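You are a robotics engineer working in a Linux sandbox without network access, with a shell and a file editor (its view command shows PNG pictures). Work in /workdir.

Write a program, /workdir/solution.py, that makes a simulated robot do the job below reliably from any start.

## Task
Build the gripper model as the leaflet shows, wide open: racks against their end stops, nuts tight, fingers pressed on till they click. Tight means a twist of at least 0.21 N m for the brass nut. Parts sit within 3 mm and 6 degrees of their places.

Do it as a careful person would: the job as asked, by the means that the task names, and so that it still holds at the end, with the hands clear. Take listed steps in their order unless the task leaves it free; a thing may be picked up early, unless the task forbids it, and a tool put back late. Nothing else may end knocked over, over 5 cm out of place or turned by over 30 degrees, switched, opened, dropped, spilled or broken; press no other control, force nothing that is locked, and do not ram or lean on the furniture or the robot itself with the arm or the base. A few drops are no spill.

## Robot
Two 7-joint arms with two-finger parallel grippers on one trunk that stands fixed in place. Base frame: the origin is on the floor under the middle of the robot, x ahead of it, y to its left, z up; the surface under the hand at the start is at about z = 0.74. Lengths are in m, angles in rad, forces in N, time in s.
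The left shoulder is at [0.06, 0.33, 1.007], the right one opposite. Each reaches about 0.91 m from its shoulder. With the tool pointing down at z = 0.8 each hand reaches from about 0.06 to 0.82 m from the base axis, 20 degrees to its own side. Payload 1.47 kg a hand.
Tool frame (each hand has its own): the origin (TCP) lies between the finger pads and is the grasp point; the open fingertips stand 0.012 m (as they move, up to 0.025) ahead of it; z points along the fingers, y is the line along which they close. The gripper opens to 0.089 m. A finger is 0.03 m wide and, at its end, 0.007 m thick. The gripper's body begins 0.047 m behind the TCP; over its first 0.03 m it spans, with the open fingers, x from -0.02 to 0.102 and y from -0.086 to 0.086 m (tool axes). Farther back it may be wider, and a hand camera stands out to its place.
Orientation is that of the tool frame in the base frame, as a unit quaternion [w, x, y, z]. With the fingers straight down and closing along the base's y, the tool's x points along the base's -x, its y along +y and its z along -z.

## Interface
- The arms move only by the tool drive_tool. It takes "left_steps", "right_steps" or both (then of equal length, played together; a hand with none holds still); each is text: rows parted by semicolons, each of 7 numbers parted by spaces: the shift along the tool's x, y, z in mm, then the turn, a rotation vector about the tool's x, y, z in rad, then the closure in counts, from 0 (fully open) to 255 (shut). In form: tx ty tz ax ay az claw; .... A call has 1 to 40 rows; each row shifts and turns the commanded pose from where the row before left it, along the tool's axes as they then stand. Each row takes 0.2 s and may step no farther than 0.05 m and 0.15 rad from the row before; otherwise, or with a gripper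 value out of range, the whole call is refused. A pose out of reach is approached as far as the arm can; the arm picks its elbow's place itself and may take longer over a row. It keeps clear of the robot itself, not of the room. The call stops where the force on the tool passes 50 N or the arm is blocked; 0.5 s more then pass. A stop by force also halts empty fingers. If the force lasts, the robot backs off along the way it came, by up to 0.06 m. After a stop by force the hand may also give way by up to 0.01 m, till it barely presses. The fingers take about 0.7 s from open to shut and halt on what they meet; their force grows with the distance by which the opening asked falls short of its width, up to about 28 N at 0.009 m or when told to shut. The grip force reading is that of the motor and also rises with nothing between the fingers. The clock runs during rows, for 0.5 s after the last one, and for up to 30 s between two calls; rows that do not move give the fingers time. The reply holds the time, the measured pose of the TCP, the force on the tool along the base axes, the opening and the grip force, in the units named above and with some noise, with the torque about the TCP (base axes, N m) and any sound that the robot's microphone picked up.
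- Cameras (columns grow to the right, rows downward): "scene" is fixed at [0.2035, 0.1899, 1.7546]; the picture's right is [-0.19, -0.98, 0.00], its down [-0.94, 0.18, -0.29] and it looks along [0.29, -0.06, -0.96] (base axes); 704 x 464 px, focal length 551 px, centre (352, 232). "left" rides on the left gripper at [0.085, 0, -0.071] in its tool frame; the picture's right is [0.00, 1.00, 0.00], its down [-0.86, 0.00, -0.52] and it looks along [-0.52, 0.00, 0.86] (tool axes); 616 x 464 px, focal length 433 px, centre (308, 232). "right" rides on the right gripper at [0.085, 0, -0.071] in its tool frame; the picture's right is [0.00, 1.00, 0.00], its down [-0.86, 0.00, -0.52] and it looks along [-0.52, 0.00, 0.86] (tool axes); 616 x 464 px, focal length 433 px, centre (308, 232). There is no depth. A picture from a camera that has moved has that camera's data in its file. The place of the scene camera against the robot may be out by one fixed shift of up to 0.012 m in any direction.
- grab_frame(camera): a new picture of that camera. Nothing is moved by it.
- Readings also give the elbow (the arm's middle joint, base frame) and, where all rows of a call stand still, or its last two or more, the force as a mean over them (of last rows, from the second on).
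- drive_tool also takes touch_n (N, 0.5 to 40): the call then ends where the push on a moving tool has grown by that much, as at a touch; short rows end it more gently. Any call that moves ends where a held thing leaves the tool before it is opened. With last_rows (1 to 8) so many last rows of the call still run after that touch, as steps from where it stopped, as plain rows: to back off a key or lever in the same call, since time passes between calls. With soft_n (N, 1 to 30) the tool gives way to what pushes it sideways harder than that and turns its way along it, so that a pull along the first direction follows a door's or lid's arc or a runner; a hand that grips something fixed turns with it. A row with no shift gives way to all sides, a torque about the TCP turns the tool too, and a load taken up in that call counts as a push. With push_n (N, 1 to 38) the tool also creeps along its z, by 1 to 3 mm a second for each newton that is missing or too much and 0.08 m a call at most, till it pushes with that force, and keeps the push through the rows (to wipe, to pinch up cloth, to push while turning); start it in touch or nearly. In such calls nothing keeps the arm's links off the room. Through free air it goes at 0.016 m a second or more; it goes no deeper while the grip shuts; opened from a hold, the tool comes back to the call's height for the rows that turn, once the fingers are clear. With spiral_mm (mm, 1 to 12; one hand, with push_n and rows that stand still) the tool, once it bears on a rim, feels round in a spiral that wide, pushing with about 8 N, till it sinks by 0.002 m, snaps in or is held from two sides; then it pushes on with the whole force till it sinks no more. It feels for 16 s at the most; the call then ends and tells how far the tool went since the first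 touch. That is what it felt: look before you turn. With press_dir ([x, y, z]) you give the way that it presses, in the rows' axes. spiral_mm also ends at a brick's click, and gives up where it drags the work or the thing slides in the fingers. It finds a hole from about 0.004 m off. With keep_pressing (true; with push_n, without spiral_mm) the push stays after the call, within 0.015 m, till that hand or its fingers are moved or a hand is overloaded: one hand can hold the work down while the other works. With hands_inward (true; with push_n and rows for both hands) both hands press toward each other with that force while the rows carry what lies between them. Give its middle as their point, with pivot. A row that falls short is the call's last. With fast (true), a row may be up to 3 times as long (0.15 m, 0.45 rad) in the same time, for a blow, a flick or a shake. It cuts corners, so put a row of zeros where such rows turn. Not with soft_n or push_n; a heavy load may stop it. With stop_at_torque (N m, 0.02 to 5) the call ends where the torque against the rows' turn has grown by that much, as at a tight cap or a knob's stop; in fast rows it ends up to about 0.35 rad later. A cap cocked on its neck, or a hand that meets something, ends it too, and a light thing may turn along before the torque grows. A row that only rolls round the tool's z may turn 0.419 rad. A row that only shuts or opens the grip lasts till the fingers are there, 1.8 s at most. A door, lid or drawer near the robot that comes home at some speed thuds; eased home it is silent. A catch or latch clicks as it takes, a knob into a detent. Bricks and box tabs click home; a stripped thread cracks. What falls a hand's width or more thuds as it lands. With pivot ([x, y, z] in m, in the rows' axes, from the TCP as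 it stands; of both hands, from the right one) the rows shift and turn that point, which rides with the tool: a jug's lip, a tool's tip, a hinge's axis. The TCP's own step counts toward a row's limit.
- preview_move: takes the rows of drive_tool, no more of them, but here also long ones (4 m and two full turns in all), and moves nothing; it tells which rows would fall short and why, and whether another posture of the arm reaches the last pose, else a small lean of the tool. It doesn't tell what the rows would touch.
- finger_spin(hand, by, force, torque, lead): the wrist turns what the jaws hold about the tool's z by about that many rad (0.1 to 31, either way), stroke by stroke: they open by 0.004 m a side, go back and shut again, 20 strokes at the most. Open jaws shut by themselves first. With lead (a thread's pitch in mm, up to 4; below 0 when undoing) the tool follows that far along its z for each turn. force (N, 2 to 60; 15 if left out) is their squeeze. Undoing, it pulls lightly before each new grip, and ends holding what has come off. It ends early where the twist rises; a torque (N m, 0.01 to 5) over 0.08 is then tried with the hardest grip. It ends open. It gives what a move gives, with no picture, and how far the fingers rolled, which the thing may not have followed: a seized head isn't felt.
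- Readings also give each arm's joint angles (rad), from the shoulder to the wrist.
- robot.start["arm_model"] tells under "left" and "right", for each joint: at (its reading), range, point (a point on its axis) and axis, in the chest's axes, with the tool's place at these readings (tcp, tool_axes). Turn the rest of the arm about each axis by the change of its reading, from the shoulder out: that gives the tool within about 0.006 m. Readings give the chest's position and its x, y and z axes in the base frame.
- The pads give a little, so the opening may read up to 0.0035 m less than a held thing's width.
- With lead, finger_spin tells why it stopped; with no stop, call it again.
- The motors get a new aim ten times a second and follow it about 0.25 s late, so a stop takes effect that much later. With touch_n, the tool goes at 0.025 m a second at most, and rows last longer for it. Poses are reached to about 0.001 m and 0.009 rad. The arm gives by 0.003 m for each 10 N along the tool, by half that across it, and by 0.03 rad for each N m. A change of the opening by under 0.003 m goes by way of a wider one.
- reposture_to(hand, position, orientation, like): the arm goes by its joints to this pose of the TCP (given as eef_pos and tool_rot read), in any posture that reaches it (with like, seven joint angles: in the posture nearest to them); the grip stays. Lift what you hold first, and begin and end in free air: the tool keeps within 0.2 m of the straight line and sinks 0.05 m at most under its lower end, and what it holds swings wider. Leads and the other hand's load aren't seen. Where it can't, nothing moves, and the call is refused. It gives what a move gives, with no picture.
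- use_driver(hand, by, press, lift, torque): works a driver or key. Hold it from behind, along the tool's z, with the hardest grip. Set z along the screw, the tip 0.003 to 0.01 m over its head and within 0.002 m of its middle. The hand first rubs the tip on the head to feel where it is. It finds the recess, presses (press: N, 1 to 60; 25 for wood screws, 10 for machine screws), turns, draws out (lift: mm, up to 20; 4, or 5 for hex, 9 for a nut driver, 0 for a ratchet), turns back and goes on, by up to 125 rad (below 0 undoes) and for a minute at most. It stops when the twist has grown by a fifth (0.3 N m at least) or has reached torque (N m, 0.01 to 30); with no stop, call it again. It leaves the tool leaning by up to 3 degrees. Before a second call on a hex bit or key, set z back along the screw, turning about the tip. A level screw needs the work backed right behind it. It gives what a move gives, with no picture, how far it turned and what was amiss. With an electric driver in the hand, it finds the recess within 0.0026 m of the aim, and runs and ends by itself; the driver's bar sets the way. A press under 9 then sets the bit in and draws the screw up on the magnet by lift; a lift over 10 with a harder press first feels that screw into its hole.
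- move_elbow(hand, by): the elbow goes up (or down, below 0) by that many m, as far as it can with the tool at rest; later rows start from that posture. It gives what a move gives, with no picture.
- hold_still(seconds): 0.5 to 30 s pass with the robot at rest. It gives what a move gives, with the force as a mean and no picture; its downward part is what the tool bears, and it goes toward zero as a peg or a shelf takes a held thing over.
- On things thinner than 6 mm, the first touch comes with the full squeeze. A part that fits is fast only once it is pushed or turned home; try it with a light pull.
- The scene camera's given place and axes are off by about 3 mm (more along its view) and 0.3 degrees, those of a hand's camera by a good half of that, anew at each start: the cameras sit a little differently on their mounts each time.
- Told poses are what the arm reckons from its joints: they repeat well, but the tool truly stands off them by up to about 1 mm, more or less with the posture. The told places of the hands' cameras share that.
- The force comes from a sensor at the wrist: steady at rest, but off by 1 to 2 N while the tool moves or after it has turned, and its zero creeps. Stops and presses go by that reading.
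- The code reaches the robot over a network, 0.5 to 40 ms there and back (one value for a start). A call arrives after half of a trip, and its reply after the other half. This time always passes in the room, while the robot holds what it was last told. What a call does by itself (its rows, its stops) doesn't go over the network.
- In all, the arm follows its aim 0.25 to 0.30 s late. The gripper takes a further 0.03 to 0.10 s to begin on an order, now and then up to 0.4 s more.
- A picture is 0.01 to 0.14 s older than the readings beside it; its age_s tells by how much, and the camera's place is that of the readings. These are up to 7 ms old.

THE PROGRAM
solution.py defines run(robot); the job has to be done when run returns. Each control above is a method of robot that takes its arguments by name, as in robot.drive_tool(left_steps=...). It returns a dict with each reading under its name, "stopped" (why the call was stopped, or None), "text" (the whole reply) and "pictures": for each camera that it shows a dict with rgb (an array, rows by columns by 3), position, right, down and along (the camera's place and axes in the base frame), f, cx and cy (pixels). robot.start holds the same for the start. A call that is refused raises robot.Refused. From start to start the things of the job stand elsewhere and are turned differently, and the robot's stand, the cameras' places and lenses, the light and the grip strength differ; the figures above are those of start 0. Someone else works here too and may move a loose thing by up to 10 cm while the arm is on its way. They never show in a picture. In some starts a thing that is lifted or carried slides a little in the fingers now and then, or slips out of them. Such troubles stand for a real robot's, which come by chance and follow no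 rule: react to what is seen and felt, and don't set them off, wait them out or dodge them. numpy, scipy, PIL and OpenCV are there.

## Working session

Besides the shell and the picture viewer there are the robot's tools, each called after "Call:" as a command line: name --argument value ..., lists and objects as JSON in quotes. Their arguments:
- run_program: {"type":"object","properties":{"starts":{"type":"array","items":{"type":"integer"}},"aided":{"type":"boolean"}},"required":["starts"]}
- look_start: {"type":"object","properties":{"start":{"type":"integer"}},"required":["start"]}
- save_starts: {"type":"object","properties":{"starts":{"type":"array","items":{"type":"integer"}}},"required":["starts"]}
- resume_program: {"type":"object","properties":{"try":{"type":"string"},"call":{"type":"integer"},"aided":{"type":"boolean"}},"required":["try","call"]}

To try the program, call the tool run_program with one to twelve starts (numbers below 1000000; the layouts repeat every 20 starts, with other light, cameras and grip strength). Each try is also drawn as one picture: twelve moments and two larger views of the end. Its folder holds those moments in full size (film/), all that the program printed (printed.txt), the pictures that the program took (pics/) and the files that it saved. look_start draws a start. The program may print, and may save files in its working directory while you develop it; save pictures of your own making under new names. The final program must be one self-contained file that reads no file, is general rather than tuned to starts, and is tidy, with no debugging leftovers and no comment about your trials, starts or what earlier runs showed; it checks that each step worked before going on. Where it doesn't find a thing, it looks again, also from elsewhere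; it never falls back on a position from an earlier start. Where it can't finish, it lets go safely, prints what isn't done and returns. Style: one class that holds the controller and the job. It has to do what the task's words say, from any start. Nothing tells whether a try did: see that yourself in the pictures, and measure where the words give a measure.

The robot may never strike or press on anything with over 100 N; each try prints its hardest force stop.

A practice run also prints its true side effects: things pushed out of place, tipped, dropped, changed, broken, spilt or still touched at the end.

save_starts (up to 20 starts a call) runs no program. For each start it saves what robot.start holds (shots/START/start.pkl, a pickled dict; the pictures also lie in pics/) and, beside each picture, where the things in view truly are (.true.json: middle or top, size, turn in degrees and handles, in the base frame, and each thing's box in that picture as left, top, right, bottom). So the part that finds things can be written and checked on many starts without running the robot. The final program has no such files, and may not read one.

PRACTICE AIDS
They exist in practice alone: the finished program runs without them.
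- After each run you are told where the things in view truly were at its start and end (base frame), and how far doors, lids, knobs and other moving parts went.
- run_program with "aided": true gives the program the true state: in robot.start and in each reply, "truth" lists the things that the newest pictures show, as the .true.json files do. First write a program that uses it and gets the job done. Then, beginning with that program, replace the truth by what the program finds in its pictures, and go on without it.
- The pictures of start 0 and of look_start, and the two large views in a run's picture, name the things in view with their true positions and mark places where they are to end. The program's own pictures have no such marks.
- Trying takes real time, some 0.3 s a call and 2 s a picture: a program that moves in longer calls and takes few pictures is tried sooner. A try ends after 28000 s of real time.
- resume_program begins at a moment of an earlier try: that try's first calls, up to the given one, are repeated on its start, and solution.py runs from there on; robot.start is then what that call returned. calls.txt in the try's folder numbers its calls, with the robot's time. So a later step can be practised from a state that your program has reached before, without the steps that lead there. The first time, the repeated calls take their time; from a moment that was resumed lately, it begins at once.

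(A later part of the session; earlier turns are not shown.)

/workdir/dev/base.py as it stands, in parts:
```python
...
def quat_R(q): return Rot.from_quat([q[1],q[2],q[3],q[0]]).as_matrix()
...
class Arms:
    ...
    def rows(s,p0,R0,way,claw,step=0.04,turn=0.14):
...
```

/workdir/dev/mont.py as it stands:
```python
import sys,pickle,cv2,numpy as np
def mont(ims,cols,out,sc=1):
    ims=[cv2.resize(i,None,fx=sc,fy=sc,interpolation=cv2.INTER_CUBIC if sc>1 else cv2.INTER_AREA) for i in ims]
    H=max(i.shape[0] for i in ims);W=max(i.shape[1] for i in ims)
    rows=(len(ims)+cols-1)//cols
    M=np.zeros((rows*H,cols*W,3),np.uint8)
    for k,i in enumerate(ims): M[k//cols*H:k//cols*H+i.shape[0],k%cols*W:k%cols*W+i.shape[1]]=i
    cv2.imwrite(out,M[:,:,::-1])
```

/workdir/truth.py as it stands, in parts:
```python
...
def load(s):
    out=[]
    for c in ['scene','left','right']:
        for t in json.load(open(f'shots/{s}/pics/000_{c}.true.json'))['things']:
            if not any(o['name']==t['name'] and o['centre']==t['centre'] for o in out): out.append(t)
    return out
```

```bash
cd /workdir; head -c 5000 runs/004_start14/printed.txt; python3 -c "
import sys;sys.path.insert(0,'dev')
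from mont import *
S=pickle.load(open('runs/004_start14/shots.pkl','rb'))
print([(i,s['tag']) for i,s in enumerate(S)])
g=lambda im:(255*(im/255.)**0.6).astype(np.uint8)
mont([g(S[i]['pic']['rgb']) for i in (0,1,2,4)],2,'v/a.png',1.25)
"
```

```text
{'stopped': None, 'text': 'left hand would fall short: row 1, 2, 3 (row 1: joint 7 at its end (1 is at the shoulder); short by 0.0 m and 1.536 rad; no clear posture reaches the last pose from here; it does with the tool turned by [0.14, -0.506, 0.0] rad about the base axes)', 'left hand would fall short': 'row 1, 2, 3 (row 1: joint 7 at its end (1 is at the shoulder); short by 0.0 m and 1.536 rad; no clear posture reaches the last pose from here; it does with the tool turned by [0.14, -0.506, 0.0] rad about the base axes)', 'truth': [{'name': 'gripper housing', 'centre': [0.475, 0.0, 0.791], 'size': [0.17, 0.132, 0.078], 'yaw': -90.0, 'tilt': 0, 'foot_top_z': [0.752, 0.83]}, {'name': 'thrust ring', 'centre': [0.366, 0.097, 0.756], 'size': [0.022, 0.022, 0.008], 'yaw': 69.0, 'tilt': 0, 'foot_top_z': [0.752, 0.76]}, {'name': 'pinion', 'centre': [0.442, -0.187, 0.76], 'size': [0.041, 0.041, 0.016], 'yaw': -42.0, 'tilt': 0, 'foot_top_z': [0.752, 0.768]}, {'name': 'cover plate', 'centre': [0.624, 0.045, 0.756], 'size': [0.048, 0.108, 0.008], 'yaw': -137.0, 'tilt': 0, 'foot_top_z': [0.752, 0.76]}, {'name': 'guide bar', 'centre': [0.504, 0.347, 0.748], 'size': [0.11, 0.02, 0.016], 'yaw': 15.0, 'tilt': 0, 'foot_top_z': [0.74, 0.756]}, {'name': 'gear rack', 'centre': [0.598, 0.249, 0.77], 'size': [0.098, 0.043, 0.036], 'yaw': 54.0, 'tilt': 0, 'foot_top_z': [0.752, 0.787]}, {'name': 'finger pad', 'centre': [0.514, 0.113, 0.763], 'size': [0.014, 0.022, 0.022], 'yaw': -36.0, 'tilt': 0, 'foot_top_z': [0.752, 0.774]}, {'name': 'guide bar',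 'centre': [0.621, -0.092, 0.76], 'size': [0.11, 0.02, 0.016], 'yaw': 46.0, 'tilt': 0, 'foot_top_z': [0.752, 0.768]}, {'name': 'gear rack', 'centre': [0.538, -0.21, 0.77], 'size': [0.098, 0.043, 0.036], 'yaw': 87.0, 'tilt': 0, 'foot_top_z': [0.752, 0.787]}, {'name': 'finger pad', 'centre': [0.323, -0.039, 0.747], 'size': [0.014, 0.022, 0.022], 'yaw': -19.0, 'tilt': 90, 'foot_top_z': [0.74, 0.754]}, {'name': 'brass nut', 'centre': [0.363, 0.264, 0.759], 'size': [0.03, 0.03, 0.015], 'yaw': 11.0, 'tilt': 0, 'foot_top_z': [0.752, 0.767]}, {'name': 'gripper finger', 'centre': [0.465, 0.262, 0.777], 'size': [0.042, 0.022, 0.05], 'yaw': -162.0, 'tilt': 0, 'foot_top_z': [0.752, 0.802]}, {'name': 'brass nut', 'centre': [0.326, -0.326, 0.747], 'size': [0.03, 0.03, 0.015], 'yaw': 87.0, 'tilt': 0, 'foot_top_z': [0.74, 0.755]}, {'name': 'gripper finger', 'centre': [0.464, -0.356, 0.765], 'size': [0.042, 0.022, 0.05], 'yaw': -115.0, 'tilt': 0, 'foot_top_z': [0.74, 0.79]}, {'name': 'gripper kit board', 'centre': [0.5, 0.0, 0.746], 'size': [0.64, 0.3, 0.012], 'yaw': -90.0, 'tilt': 0, 'foot_top_z': [0.74, 0.752]}, {'name': 'yellow plug', 'centre': [0.577, 0.377, 0.746], 'size': [0.013, 0.013, 0.051], 'yaw': -11.0, 'tilt': 90, 'foot_top_z': [0.74, 0.753]}], 'pictures': {}}
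{'stopped': None, 'text': 'every row is in reach', 'every row is in reach': '', 'truth': [{'name': 'gripper housing', 'centre': [0.475, 0.0, 0.791], 'size': [0.17, 0.132, 0.078], 'yaw': -90.0, 'tilt': 0, 'foot_top_z': [0.752, 0.83]}, {'name': 'thrust ring', 'centre': [0.366, 0.097, 0.756], 'size': [0.022, 0.022, 0.008], 'yaw': 69.0, 'tilt': 0, 'foot_top_z': [0.752, 0.76]}, {'name': 'pinion', 'centre': [0.442, -0.187, 0.76], 'size': [0.041, 0.041, 0.016], 'yaw': -42.0, 'tilt': 0, 'foot_top_z': [0.752, 0.768]}, {'name': 'cover plate', 'centre': [0.624, 0.045, 0.756], 'size': [0.048, 0.108, 0.008], 'yaw': -137.0, 'tilt': 0, 'foot_top_z': [0.752, 0.76]}, {'name': 'guide bar', 'centre': [0.504, 0.347, 0.748], 'size': [0.11, 0.02, 0.016], 'yaw': 15.0, 'tilt': 0, 'foot_top_z': [0.74, 0.756]}, {'name': 'gear rack', 'centre': [0.598, 0.249, 0.77], 'size': [0.098, 0.043, 0.036], 'yaw': 54.0, 'tilt': 0, 'foot_top_z': [0.752, 0.787]}, {'name': 'finger pad', 'centre': [0.514, 0.113, 0.763], 'size': [0.014, 0.022, 0.022], 'yaw': -36.0, 'tilt': 0, 'foot_top_z': [0.752, 0.774]}, {'name': 'guide bar', 'centre': [0.621, -0.092, 0.76], 'size': [0.11, 0.02, 0.016], 'yaw': 46.0, 'tilt': 0, 'foot_top_z': [0.752, 0.768]}, {'name': 'gear rack', 'centre': [0.538, -0.21, 0.77], 'size': [0.098, 0.043, 0.036], 'yaw': 87.0, 'tilt': 0, 'foot_top_z': [0.752, 0.787]}, {'name': 'finger pad', 'centre': [0.323, -0.039, 0.747], 'size': [0.014, 0.022, 0.022], 'yaw': -19.0, 'tilt': 90, 'foot_top_z': [0.74, 0.754]}, {'name': 'brass nut', 'centre': [0.363, 0.264, 0.759], 'size': [0.03, 0.03, 0.015], 'yaw': 11.0, 'tilt': 0, 'foot_top_z': [0.752, 0.767]}, {'name': 'gripper finger', 'centre': [0.465, 0.262, 0.777], 'size': [0.042, 0.022, 0.05], 'yaw': -162.0, 'tilt': 0, 'foot_top_z': [0.752, 0.802]}, {'name': 'brass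 nut', 'centre': [0.326, -0.326, 0.747], 'size': [0.03, 0.03, 0.015], 'yaw': 87.0, 'tilt': 0, 'foot_top_z': [0.74, 0.755]}, {'name': 'gripper finger', 'centre': [0.464, -0.356, 0.765], 'size': [0.042, 0.022, 0.05], 'yaw': -115.0, 'tilt': 0, 'foot_top_z': [0.74, 0.79]}, {'name': 'gripper kit board', 'centre': [0.5, 0.0, 0.746], 'size': [0.64, 0.3, 0.012], 'yaw': -90.0[(0, 'housing'), (1, 'housing'), (2, 'housing'), (3, 'housing'), (4, 'housing'), (5, 'housing'), (6, 'housing'), (7, 'housing'), (8, 'housing'), (9, 'housing'), (10, 'housing'), (11, 'rack'), (12, 'rack'), (13, 'rack'), (14, 'rack'), (15, 'rack'), (16, 'finger'), (17, 'finger'), (18, 'finger'), (19, 'finger'), (20, 'finger'), (21, 'nut'), (22, 'nut'), (23, 'nut'), (24, 'pad'), (25, 'pad'), (26, 'pad'), (27, 'bar'), (28, 'bar'), (29, 'bar'), (30, 'ring'), (31, 'ring'), (32, 'ring'), (33, 'pinion'), (34, 'pinion'), (35, 'pinion'), (36, 'pinion'), (37, 'rack'), (38, 'rack'), (39, 'rack'), (40, 'rack'), (41, 'pad'), (42, 'pad'), (43, 'pad'), (44, 'pad'), (45, 'cover'), (46, 'cover')]
```

View /workdir/v/a.png

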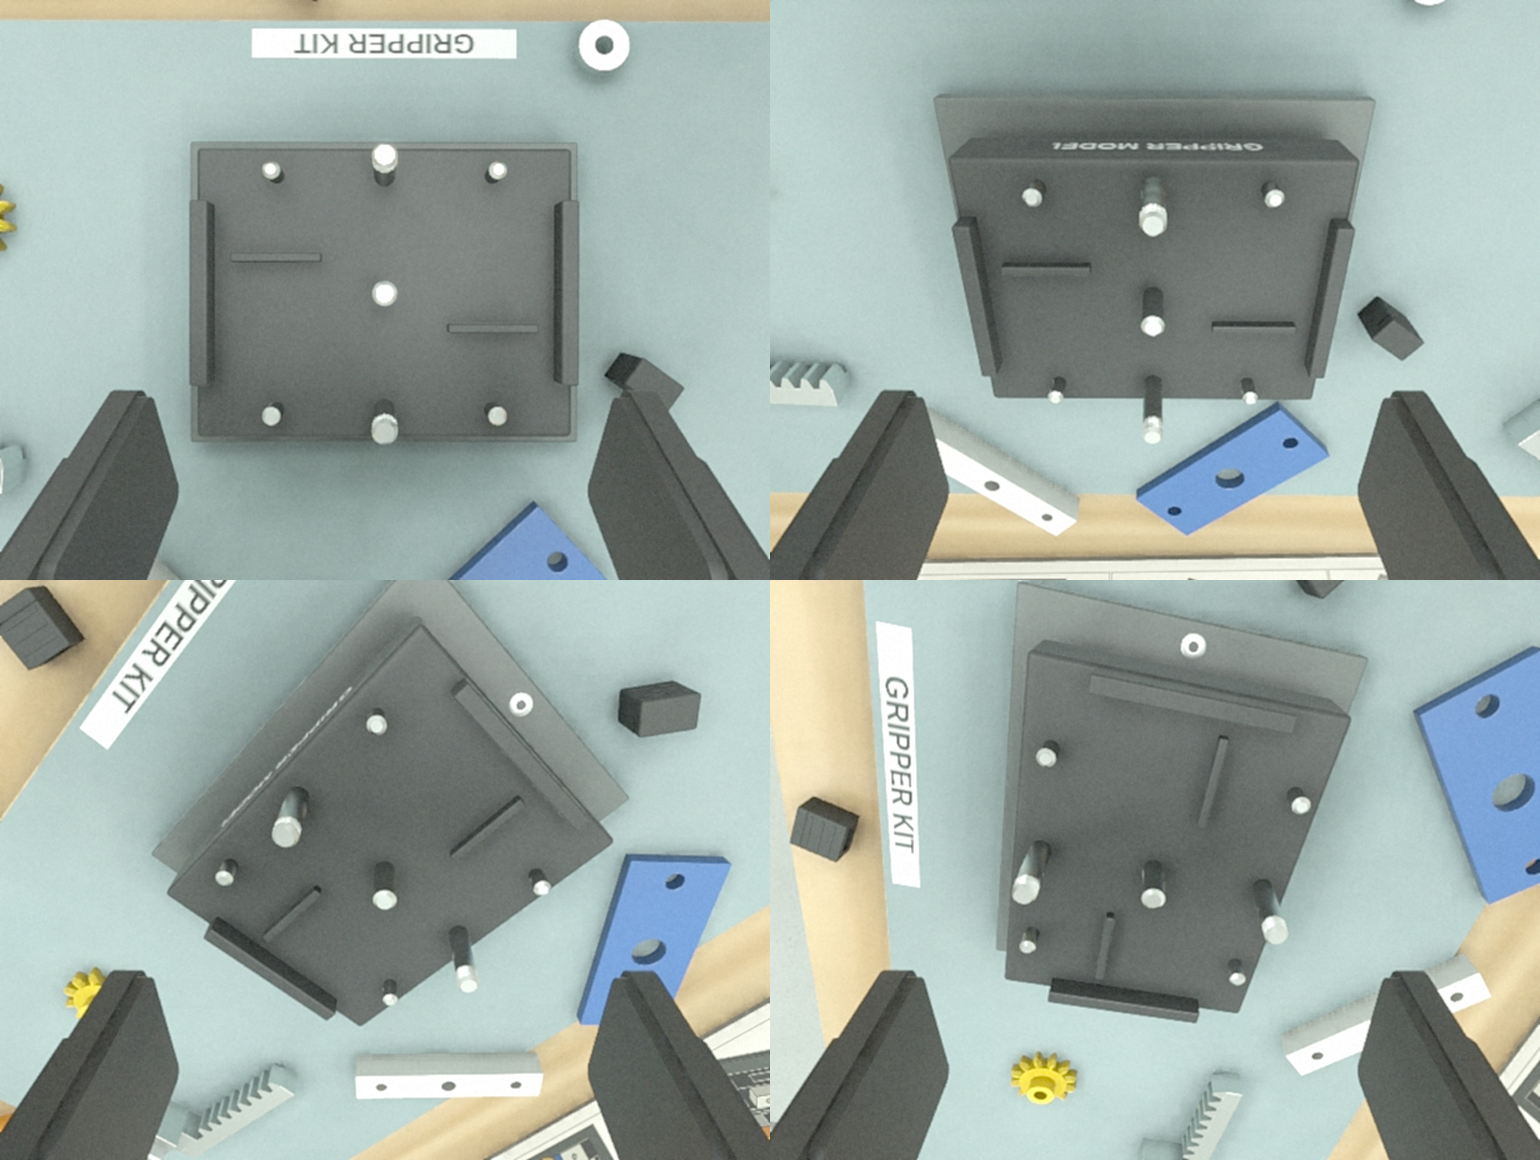

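```bash
cd /workdir; python3 -c "
import sys;sys.path.insert(0,'dev')
from mont import *
S=pickle.load(open('runs/004_start14/shots.pkl','rb'))
mont([S[i]['pic']['rgb'][82:382,138:478] for i in (11,12,13,14,15,37,38,39,40)],3,'v/a.png',1.5)
mont([S[i]['pic']['rgb'][132:332,208:408] for i in (16,17,18,19,20,33,34,35,36,21,22,31)],4,'v/b.png',2)
g=lambda im:(255*np.clip(im/120.,0,1)**0.8).astype(np.uint8)
mont([g(S[i]['pic']['rgb'][172:292,248:368]) for i in (24,25,26,41,42,43,44)],4,'v/c.png',3)
"
```

```text
(no output)
```

View /workdir/v/a.png

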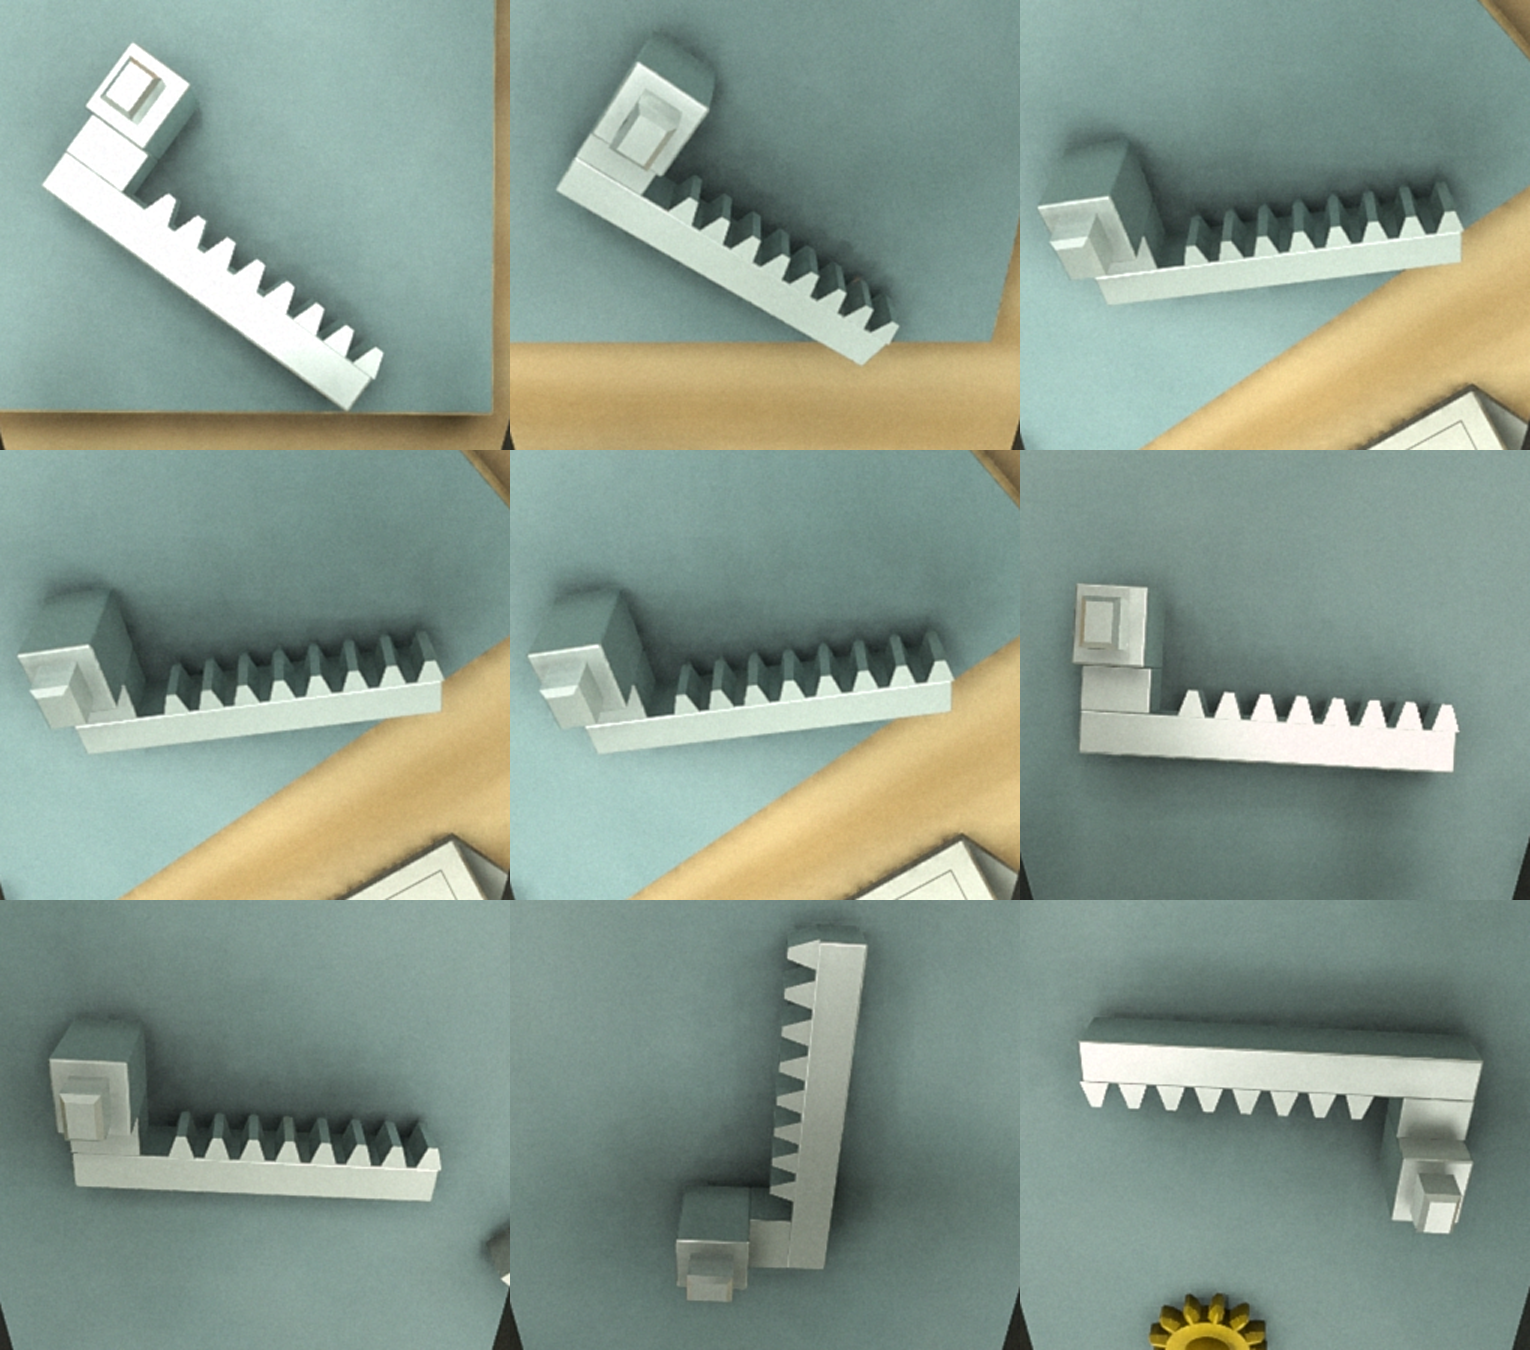

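View /workdir/v/b.png

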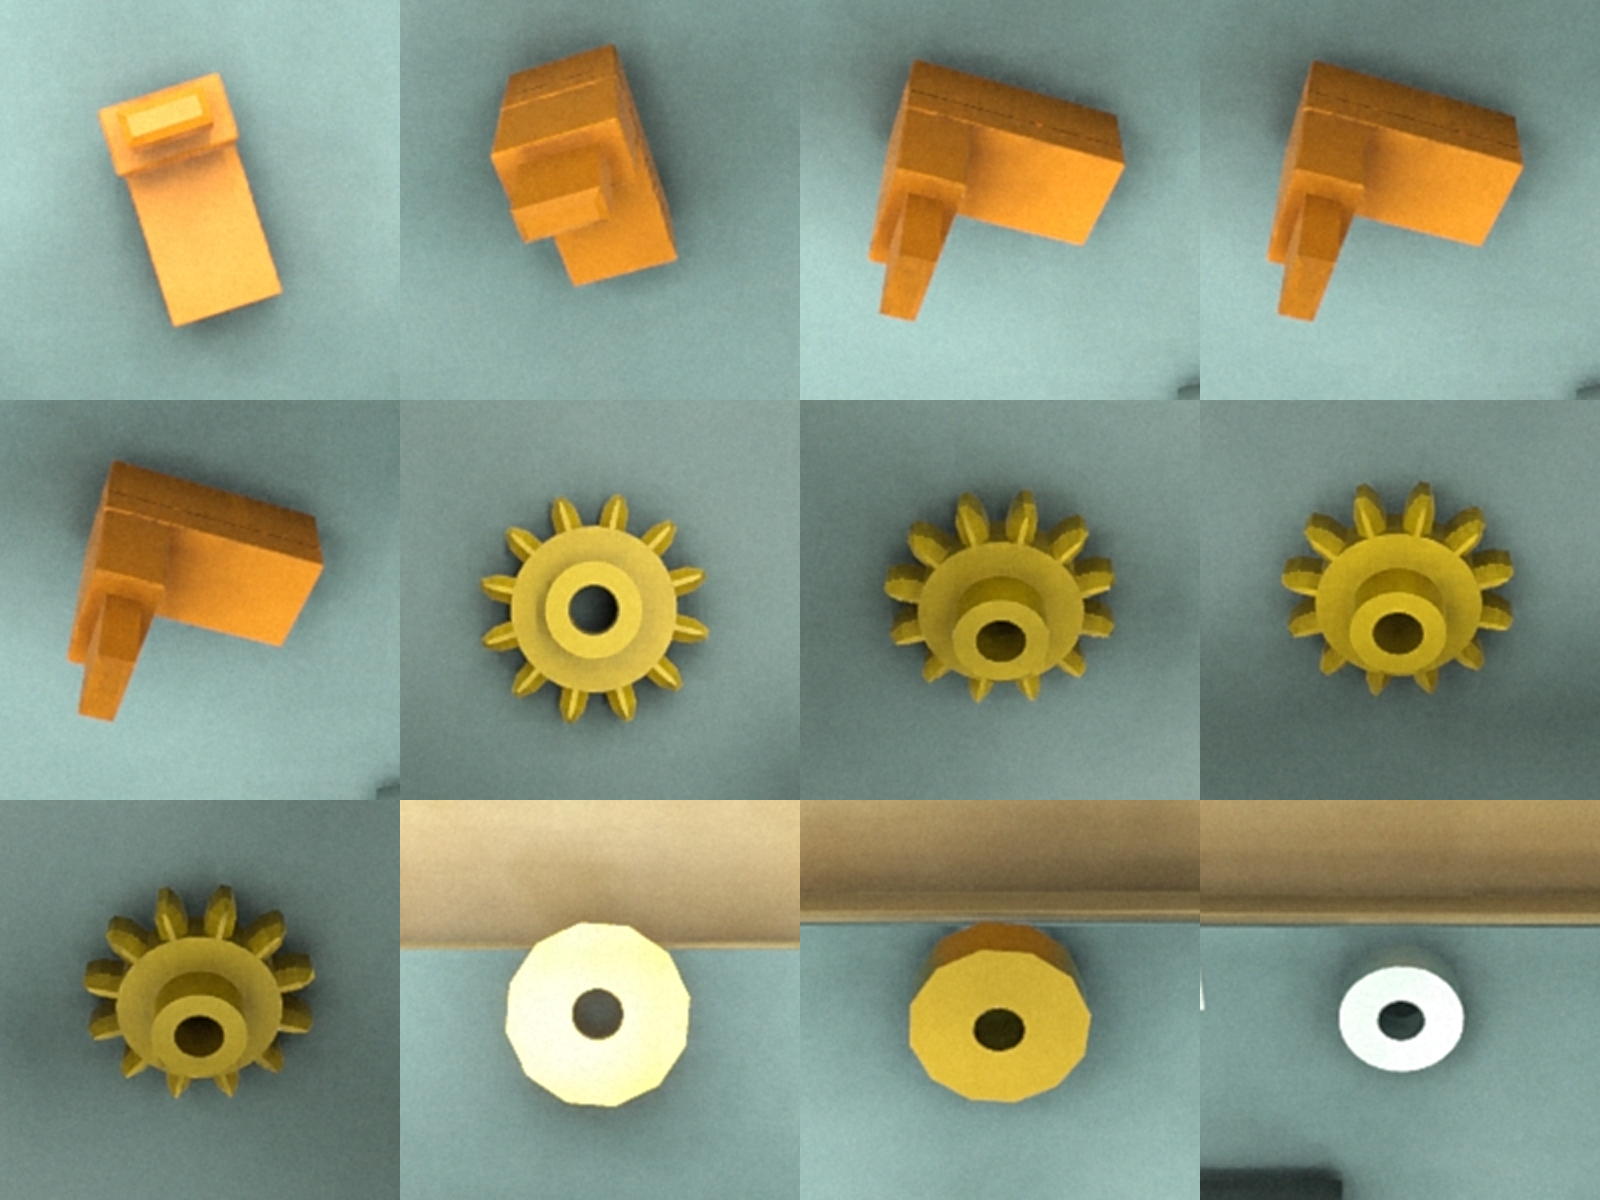

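View /workdir/v/c.png

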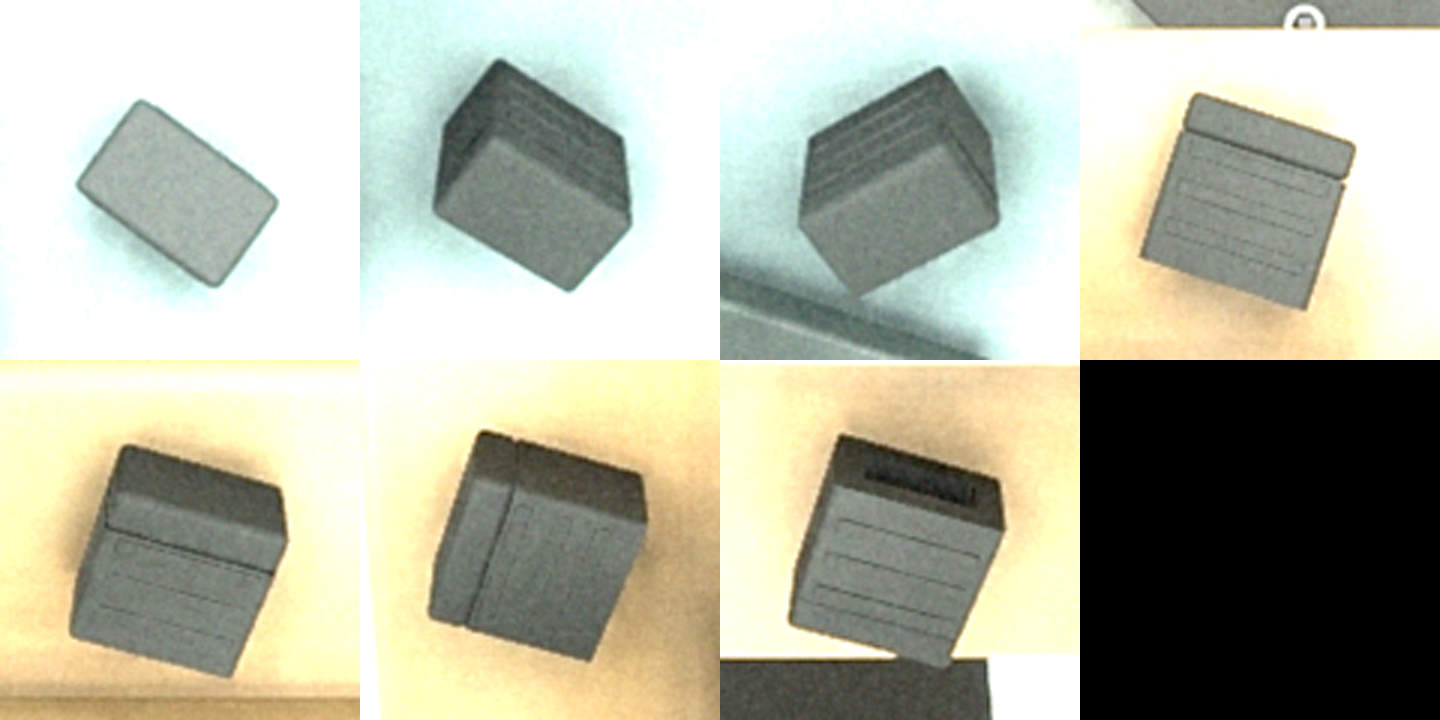

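```bash
cd /workdir; python3 - <<'E'
import sys;sys.path.insert(0,'dev')
from base import *
import cv2
np.set_printoptions(precision=2,suppress=True,linewidth=160)
for s in range(8):
    d=pickle.load(open(f'shots/{s}/start.pkl','rb'))
    for h in('left','right'):
        R=quat_R(d[h+'_tool_rot']);p=np.array(d[h+'_eef_pos']);c=d['pictures'][h]
        Rc=np.array([c['right'],c['down'],c['along']]).T
        g=c['rgb'].astype(float).max(2)
        # topmost dark row of each finger
        out=[]
        for x0,x1 in((70,150),(466,546)):
            m=cv2.morphologyEx((g[280:,x0:x1]<70).astype(np.uint8),cv2.MORPH_OPEN,np.ones((3,3)))
            n,l=cv2.connectedComponents(m); k=l[-30,40]; ys,xs=np.nonzero(l==k); out.append((ys.min()+280,xs[ys<ys.min()+3].mean().round(1)+x0))
        print(s,h,R.T@(c['position']-p)*1000,(R.T@Rc)[:,2]*1000,(R.T@Rc)[:,0]*1000,np.array(out).ravel())
E
grep -E "^(left|right) go" runs/004_start14/printed.txt | head -34 | cut -c1-110
```

```text
0 left [ 85.7  -0.4 -70.1] [-517.    -1.   855.9] [  -2.2 1000.    -0.2] [307.  108.8 308.  512.7]
0 right [ 85.1  -0.1 -70.9] [-517.3   -1.4  855.8] [  -2.6 1000.     0.1] [280.   72.7 303.  517.8]
1 left [ 85.1  -0.5 -70.3] [-517.6    0.7  855.7] [   2.2 1000.     0.6] [303.  103.5 304.  512.4]
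1 right [ 84.96  -0.23 -70.87] [-516.48    1.52  856.34] [   3.1 1000.     0.2] [305.  113.8 305.  508.3]
2 left [ 85.     0.56 -69.9 ] [-517.6     1.31  855.6 ] [   1.1 1000.    -0.8] [307.  101.  308.  500.3]
2 right [ 85.4   -0.07 -71.  ] [-516.8     0.43  856.1 ] [   1.7 1000.     0.5] [306.  104.  307.  505.7]
3 left [ 84.66   0.37 -70.07] [-515.39    0.27  856.93] [   1.2 1000.     0.5] [298.  108.8 307.  504.8]
3 right [ 85.16   0.07 -70.87] [-515.69   -0.03  856.73] [   0.5 1000.     0.4] [311.  102.2 311.  504.2]
4 left [ 85.2  -0.2 -69.8] [-515.91    1.25  856.6 ] [  -1.1 1000.    -2.2] [310.  108.6 309.  514.5]
4 right [ 84.9    0.17 -70.9 ] [-516.8     1.27  856.1 ] [  -1.5 1000.    -2.4] [307.  112.3 308.  511.8]
5 left [ 85.3  -0.3 -70. ] [-516.7   -1.1  856.1] [   0.1 1000.     1.4] [280.  107.5 306.  508.5]
5 right [ 85.06   0.17 -70.97] [-516.39   -0.83  856.23] [   0. 1000.    1.] [304.  112.8 304.  512.4]
6 left [ 85.8   0.1 -69.6] [-517.3   -0.5  855.8] [   0.3 1000.     0.8] [307.  101.3 307.  505.7]
6 right [ 84.76  -0.3  -71.07] [-516.49   -0.4   856.33] [   0.5 1000.     0.8] [296.  110.5 294.  504.4]
7 left [ 85.1   0.5 -69.7] [-517.7    1.2  855.5] [   0.9 1000.    -0.9] [304.  114.6 305.  527.7]
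7 right [ 85.6    0.11 -70.9 ] [-517.3     0.35  855.8 ] [   0.2 1000.    -0.3] [298.  107.7 299.  498.9]
right go [ 0.35 -0.35  1.05] err [-0.3 -0.1  0. ] [-0.002 -0.002  0.   ] t 1.6
left go [0.5108 0.     0.8954] err [ 0.5 -0.3  0.8] [-0.004 -0.003 -0.001] t 3.3
left go [0.4514 0.     0.9088] err [-0.5  1.2 -0.9] [ 0.004  0.004 -0.004] t 4.7
left go [0.4583 0.0167 0.9088] err [ 0.1 -0.8  0. ] [-0.005 -0.002  0.   ] t 6.7
left go [0.475  0.0236 0.9088] err [-3.2 -1.2  0.4] [ 0.004 -0.001 -0.194] t 8.5
left go [0.475  0.0593 0.8941] err [ -3.7 -37.3  14.7] [-0.031  0.348 -0.193] t 9.3
left go [ 0.475  -0.0358  0.8954] err [-3.4 56.9 11.9] [ 0.058 -0.528 -0.188] t 10.1
left go [0.4917 0.0167 0.9088] err [-20.1   4.3  -1.3] [ 0.008  0.008 -0.98 ] t 10.9
left go [0.4986 0.     0.9088] err [-27.   21.   -1.3] [ 0.011  0.005 -1.765] t 11.7
left go [ 0.4392 -0.      0.8954] err [32.4 21.1 12.1] [ 0.487 -0.387 -1.713] t 12.4
left go [ 0.475  -0.0357  0.9454] err [ -3.6  56.3 -37.9] [ 0.062 -0.51  -0.186] t 13.2
left go [0.4079 0.     0.9004] err [ 0.  -0.4  0.1] [ 0.002 -0.005 -0.   ] t 16.1
left go [ 4.079e-01 -4.000e-04  9.500e-01] err [-0.6  0.4  0.1] [ 0.004  0.002 -0.001] t 17.1
left go [0.6339 0.249  0.8304] err [-0.4  2.6  1.3] [ 0.004 -0.003 -0.005] t 19.6
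left go [0.5977 0.249  0.8402] err [-0.2 -1.4 -1.3] [-0.002  0.006  0.002] t 21.0
left go [0.5918 0.2598 0.8391] err [ 2.4 -2.6  0.1] [-0.024  0.039 -0.234] t 23.0
left go [0.5982 0.2493 0.8402] err [-3.9  7.7 -1. ] [-0.074 -0.125 -1.283] t 23.8
left go [0.6105 0.249  0.8391] err [-16.2   8.    0.2] [-0.352  0.003 -2.304] t 24.6
left go [0.5943 0.257  0.95  ] err [-0.9 -0.4  0.5] [0. 0. 0.] t 25.7
left go [0.5009 0.262  0.8324] err [0.7 0.6 0.2] [-0.002 -0.005 -0.001] t 27.9
left go [0.4673 0.262  0.843 ] err [-0.1  0.8  0. ] [-0.002  0.004  0.   ] t 29.4
left go [0.4604 0.27   0.8424] err [ 0.5 -1.2 -1.2] [-0.007  0.009 -0.1  ] t 31.6
left go [0.4639 0.26   0.843 ] err [-2.8  8.9 -1.7] [-0.085 -0.149 -1.147] t 32.4
left go [0.4742 0.262  0.8424] err [-13.2   6.9  -1.1] [-0.363 -0.003 -2.165] t 33.2
left go [0.461  0.2689 0.95  ] err [0.3 0.3 0.8] [-0.    -0.    -0.002] t 34.5
left go [0.3989 0.264  0.8054] err [-0.5  0.2 -0.6] [-0.002  0.004  0.001] t 36.9
left go [0.3704 0.264  0.8174] err [-0.  -0.1  0.2] [-0.004 -0.004  0.002] t 38.2
left go [0.363  0.2566 0.8174] err [1.7 0.6 0.6] [ 0.    -0.006 -0.418] t 40.8
left go [0.3647 0.2572 0.95  ] err [0.3 0.  0.6] [-0.001  0.003 -0.001] t 42.2
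left go [0.5499 0.113  0.8304] err [ 0.2  0.5 -1.5] [ 0.004  0.004 -0.005] t 44.7
left go [0.5111 0.113  0.8395] err [0.5 0.8 1.1] [ 0.    -0.006  0.   ] t 46.1
left go [0.514  0.1159 0.8395] err [-0.5 -1.  -0.2] [ 0.007  0.004 -0.387] t 48.7
left go [0.5135 0.1149 0.95  ] err [-1.4  0.5  0.5] [-0.004 -0.007  0.   ] t 49.9
left go [0.5399 0.347  0.8054] err [-0.4  0.1 -0.4] [0.002 0.006 0.001] t 52.4
```

```bash
cd /workdir; cat > dev/vis.py <<'E'
import numpy as np, cv2, pickle
from types import SimpleNamespace as NS
from scipy.spatial import ConvexHull
from scipy.spatial.transform import Rotation as Rot
def pose(p=(0,0,0),R=None):
    T=np.eye(4); T[:3,3]=p
    if R is not None: T[:3,:3]=R
    return T
def rot(x=0,y=0,z=0): return Rot.from_rotvec(np.radians([x,y,z])).as_matrix()
def inv(T): return pose(-T[:3,:3].T@T[:3,3],T[:3,:3].T)
def box(x0,x1,y0,y1,z0,z1): return np.array([(x,y,z) for x in(x0,x1) for y in(y0,y1) for z in(z0,z1)],float)
def loft(cx,cy,*lv): return np.array([(cx+a*hx,cy+b*hy,z) for z,hx,hy in lv for a in(-1,1) for b in(-1,1)],float)
def lathe(cx,cy,n,*lv):
    a=np.arange(n)*2*np.pi/n
    return np.vstack([np.c_[cx+r*np.cos(a),cy+r*np.sin(a),np.full(n,z)] for z,r in lv])
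def planes(pts):
    e=ConvexHull(pts).equations
    return e[np.unique(e.round(4)+0.0,axis=0,return_index=True)[1]]
def model(solids,holes=(),gap=2.0):
    PL=[planes(s) for s in solids]; rows=[]
    for s in solids:
        h=ConvexHull(s)
        for i,nb in enumerate(h.neighbors):
            for j in nb[nb>i]:
                n1,n2=h.equations[i,:3],h.equations[j,:3]
                if n1@n2>0.9995: continue
                a,b=s[np.intersect1d(h.simplices[i],h.simplices[j])]
                L=np.linalg.norm(b-a); n=max(1,round(L/gap))
                rows+=[np.r_[a+(b-a)*(k+.5)/n,(b-a)/L,n1,n2,L/n] for k in range(n)]
    E=np.array(rows); keep=np.ones(len(E),bool)
    for a,b in((1,-.3),(-.3,1)):
        q=E[:,:3]+0.3*(a*E[:,6:9]+b*E[:,9:12])
        for pl in PL: keep&=(q@pl[:,:3].T+pl[:,3]).max(1)>0
    E=E[keep]; rows=[]
    for x,y,z,r,up in holes:
        n=max(12,round(2*np.pi*r/gap))
        for a in np.arange(n)*2*np.pi/n:
            c,s=np.cos(a),np.sin(a)
            rows.append([x+r*c,y+r*s,z,-s,c,0,0,0,up,0,0,up,2*np.pi*r/n])
    nh=len(rows)
    if rows: E=np.vstack([E,rows])
    smooth=(E[:,6:9]*E[:,9:12]).sum(1)>0.86
    if nh: smooth[-nh:]=False
    return NS(solids=solids,planes=PL,P=E[:,:3],T=E[:,3:6],N1=E[:,6:9],N2=E[:,9:12],len=E[:,12],smooth=smooth)
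def hidden(P,eye,PL,shrink=0.15):
    out=np.zeros(len(P),bool)
    for pl in PL:
        a=P@pl[:,:3].T+pl[:,3]+shrink; b=eye@pl[:,:3].T+pl[:,3]+shrink
        with np.errstate(all='ignore'): t=a/(a-b)
        tin=np.where(a>0,np.where(b>0,2,t),0).max(1); tout=np.where((a<=0)&(b>0),t,1).min(1)
        out|=tin<tout
    return out
def make_view(pic,hand=None):
    im=cv2.GaussianBlur(pic['rgb'].astype(np.float32),(0,0),0.8)
    im=np.sqrt(im+8)*16
    r,g,b=cv2.split(im)
    ch=cv2.merge([(r+g+b)/3,(r-b)*0.8,(g-(r+b)/2)*0.8])
    gx=cv2.Sobel(ch,cv2.CV_32F,1,0)/8; gy=cv2.Sobel(ch,cv2.CV_32F,0,1)/8
    J=cv2.merge([(gx*gx).sum(2),(gx*gy).sum(2),(gy*gy).sum(2)])
    T=pose(np.array(pic['position'])*1000,Rot.from_matrix(np.array([pic['right'],pic['down'],pic['along']]).T).as_matrix())
    return NS(rgb=pic['rgb'],J=J,told=T,T=T.copy(),f=pic['f'],c=np.array([pic['cx'],pic['cy']])-0.5,hand=hand,blockers=[],noise=float(np.sqrt(np.median(J[...,0]+J[...,2]))))
def project(v,P):
    q=(P-v.T[:3,3])@v.T[:3,:3]
    return q[...,:2]/q[...,2:]*v.f+v.c
def visible(m,T,v):
    eye=(v.T[:3,3]-T[:3,3])@T[:3,:3]
    d=eye-m.P; d/=np.linalg.norm(d,axis=1)[:,None]
    f1=(d*m.N1).sum(1)>0.0; f2=(d*m.N2).sum(1)>0.0
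    i=np.nonzero(np.where(m.smooth,f1!=f2,f1|f2))[0]
    i=i[~hidden(m.P[i],eye,m.planes)]
    W=m.P[i]@T[:3,:3].T+T[:3,3]
    uv=project(v,W)
    ok=(uv>4).all(1)&(uv<np.array(v.rgb.shape[1::-1])-5).all(1)&~hidden(W,v.T[:3,3],v.blockers)
    return i[ok]
def search(m,T,v,i,reach):
    W=m.P[i]@T[:3,:3].T+T[:3,3]; uv=project(v,W)
    t=project(v,W+0.1*m.T[i]@T[:3,:3].T)-uv; L=np.linalg.norm(t,axis=1)+1e-9; t/=L[:,None]
    n=np.c_[-t[:,1],t[:,0]]
    step=max(0.5,reach/8); s=np.arange(-8,9)*step if reach>=4 else np.arange(-6,7)*0.5
    g=(uv[:,None]+n[:,None]*s[:,None]).astype(np.float32)
    J=cv2.remap(v.J,g[...,0],g[...,1],cv2.INTER_LINEAR)
    nx,ny=n[:,:1],n[:,1:]
    r2=J[...,0]*nx*nx+2*J[...,1]*nx*ny+J[...,2]*ny*ny
    e=np.sqrt(np.maximum(r2-2*(J[...,0]+J[...,2]-r2),0))
    peak=(e[:,1:-1]>=e[:,:-2])&(e[:,1:-1]>e[:,2:])
    k0=2.5*v.noise+1
    q=e[:,1:-1]**2/(e[:,1:-1]**2+k0**2)*np.exp(-0.5*(s[1:-1]/(0.6*reach))**2)*peak*(e[:,1:-1]/(e.max(1,keepdims=True)+1e-6))**0.5
    k=q.argmax(1); a=np.arange(len(i))
    e0,e1,e2=e[a,k],e[a,k+1],e[a,k+2]
    off=s[k+1]+step*np.clip(0.5*(e0-e2)/(e0-2*e1+e2-1e-6),-.5,.5)
    w=e1**2/(e1**2+k0**2)*(q[a,k]>0)
    return W,n,off,w,L*10*m.len[i]
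def jac(v,W,n,c):
    q=(W-v.T[:3,3])@v.T[:3,:3]
    g=np.c_[n,-(n*q[:,:2]).sum(1)/q[:,2]]*(v.f/q[:,2:])
    gw=g@v.T[:3,:3].T
    return np.c_[gw,np.cross(W-c,gw)],-np.c_[g,np.cross(q,g)]
def nudge(T,d): return pose(T[:3,3]+d[:3],Rot.from_rotvec(d[3:]).as_matrix()@T[:3,:3])
def fit(m,T,views,reaches=(10,8,6,4,3,2,2),sig=(10,10,10,.3,.3,.3)):
    T0=T; P=np.diag(1/np.array(sig,float)**2)
    for it,reach in enumerate(reaches):
        if it%2==0: I=[visible(m,T,v) for v in views]
        A=P.copy(); b=-P@np.r_[T[:3,3]-T0[:3,3],Rot.from_matrix(T[:3,:3]@T0[:3,:3].T).as_rotvec()]
        sc=tot=ss=0
        for v,i in zip(views,I):
            if not len(i): continue
            W,n,off,w,L=search(m,T,v,i,reach)
            J,_=jac(v,W,n,T[:3,3])
            ww=w*L/(1+(off/(0.35*reach))**2)/(4*(0.35*reach)**2)
            A+=J.T@(J*ww[:,None]); b+=J.T@(ww*off)
            sc+=(w*L*np.exp(-0.5*(off/0.7)**2)).sum(); tot+=L.sum()
        T=nudge(T,np.linalg.solve(A,b))
    return T,sc/max(tot,1),tot
def overlay(m,T,v,scale=3,half=None,gam=1):
    i=visible(m,T,v); uv=project(v,m.P[i]@T[:3,:3].T+T[:3,3])
    lo=np.maximum(uv.min(0)-10,0).astype(int); hi=np.minimum(uv.max(0)+10,v.rgb.shape[1::-1]).astype(int)
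    im=(255*(v.rgb[lo[1]:hi[1],lo[0]:hi[0]]/255.)**gam).astype(np.uint8)
    im=cv2.resize(im,None,fx=scale,fy=scale,interpolation=cv2.INTER_CUBIC)
    for p in (uv-lo+.5)*scale-.5: cv2.circle(im,tuple(int(x) for x in np.round(p*16)),16,(255,0,0),-1,cv2.LINE_AA,4)
    return im
def calib(m,T,views,C=np.eye(4),reaches=(8,6,4,3,2,2,2),free=0.0):
    # joint: object pose + camera mount + (optionally) per view shifts
    nv=len(views); x=np.zeros(6); dv=np.zeros((nv,3))
    for reach in reaches:
        N=12+3*nv; A=np.zeros((N,N)); b=np.zeros(N)
        pc=1/np.array([2,2,2,.004,.004,.004])**2
        A[6:12,6:12]+=np.diag(pc); b[6:12]-=pc*x
        A[12:,12:]+=np.eye(3*nv)/max(free,1e-3)**2; b[12:]-=dv.ravel()/max(free,1e-3)**2
        for k,v in enumerate(views):
            v.T=v.told@nudge(np.eye(4),x); v.T[:3,3]+=dv[k]
            i=visible(m,T,v); W,n,off,w,L=search(m,T,v,i,reach)
            J1,J2=jac(v,W,n,T[:3,3]); J=np.zeros((len(i),N)); J[:,:6]=J1; J[:,6:12]=J2; J[:,12+3*k:15+3*k]=-J1[:,:3]
            ww=w*L/(1+(off/(0.35*reach))**2)/(4*(0.35*reach)**2)
            A+=J.T@(J*ww[:,None]); b+=J.T@(ww*off)
        d=np.linalg.solve(A,b); T=nudge(T,d[:6]); x+=d[6:12]; dv+=d[12:].reshape(-1,3)
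    for k,v in enumerate(views): v.T=v.told@nudge(np.eye(4),x); v.T[:3,3]+=dv[k]
    return T,x,dv
E
cat > dev/m1.py <<'E'
from vis import *
from mont import mont
np.set_printoptions(precision=2,suppress=True,linewidth=160)
S=pickle.load(open('../runs/004_start14/shots.pkl','rb'))
V=[make_view(s['pic'],s['cam']) for s in S]
def housing(d):
    s=[box(-85,85,-66,66,-d['H'],-d['H']+d['pl']),box(-d['hx'],d['hx'],-d['hy'],d['hy'],-d['H']+d['pl'],0),lathe(0,0,16,(0,d['ar']),(d['ah']-d['ac'],d['ar']),(d['ah'],d['at']))]
    for g in(1,-1):
        f=np.array([g,g,1])
        s+=[box(d['s0'],d['s1'],-d['sy'],d['sy'],0,d['sh'])*f,box(d['r0'],d['r1'],d['ry0'],d['ry1'],0,d['rh'])*f,
            lathe(0,g*d['Y'],16,(0,d['tr']),(78-d['H']-d['tc'],d['tr']),(78-d['H'],d['tt']))]
        s+=[lathe(a*d['X'],g*d['Y'],16,(0,d['dr']),(d['dh']-d['dc'],d['dr']),(d['dh'],d['dt'])) for a in(1,-1)]
    return model(s,[(a*77.5,0,-d['H']+d['pl']+.5,4,1) for a in(1,-1)],3)
d=dict(H=42,pl=8,hx=70,hy=54,ar=4,ah=22,ac=1.5,at=2.8,s0=64,s1=70,sy=33,sh=8,r0=24,r1=57,ry0=-14.5,ry1=-11.5,rh=4,Y=43.5,tr=4,tc=1.5,tt=2.8,X=41,dr=3,dh=12,dc=1.2,dt=2)
if __name__=='__main__':
    m=housing(d); T=pose((475,0,752+d['H']),rot(z=-90))
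    vs=[V[i] for i in(0,1,2,3,10)]
    T,x,dv=calib(m,T,vs,free=0.3); print(T,x*[1,1,1,1e3,1e3,1e3],dv,[v.noise for v in vs])
    mont([overlay(m,T,v,2,gam=.6) for v in (vs[0],vs[1],vs[2],vs[4])],2,'../v/a.png')
E
cd dev; time python3 m1.py
```

```text
[[  0.     1.    -0.   474.35]
 [ -1.     0.    -0.     0.26]
 [ -0.     0.     1.   795.19]
 [  0.     0.     0.     1.  ]] [-0.07  0.17  2.16  7.94  2.09 -2.54] [[ 0.02  0.11 -0.11]
 [-0.15 -0.07 -0.24]
 [-0.18 -0.09  0.1 ]
 [ 0.12  0.02  0.29]
 [ 0.2   0.03 -0.04]] [0.8790775537490845, 0.9347403645515442, 1.0061776638031006, 0.998665988445282, 1.048281192779541]
real	0m2.932s
user	0m2.154s
sys	0m0.695s
```

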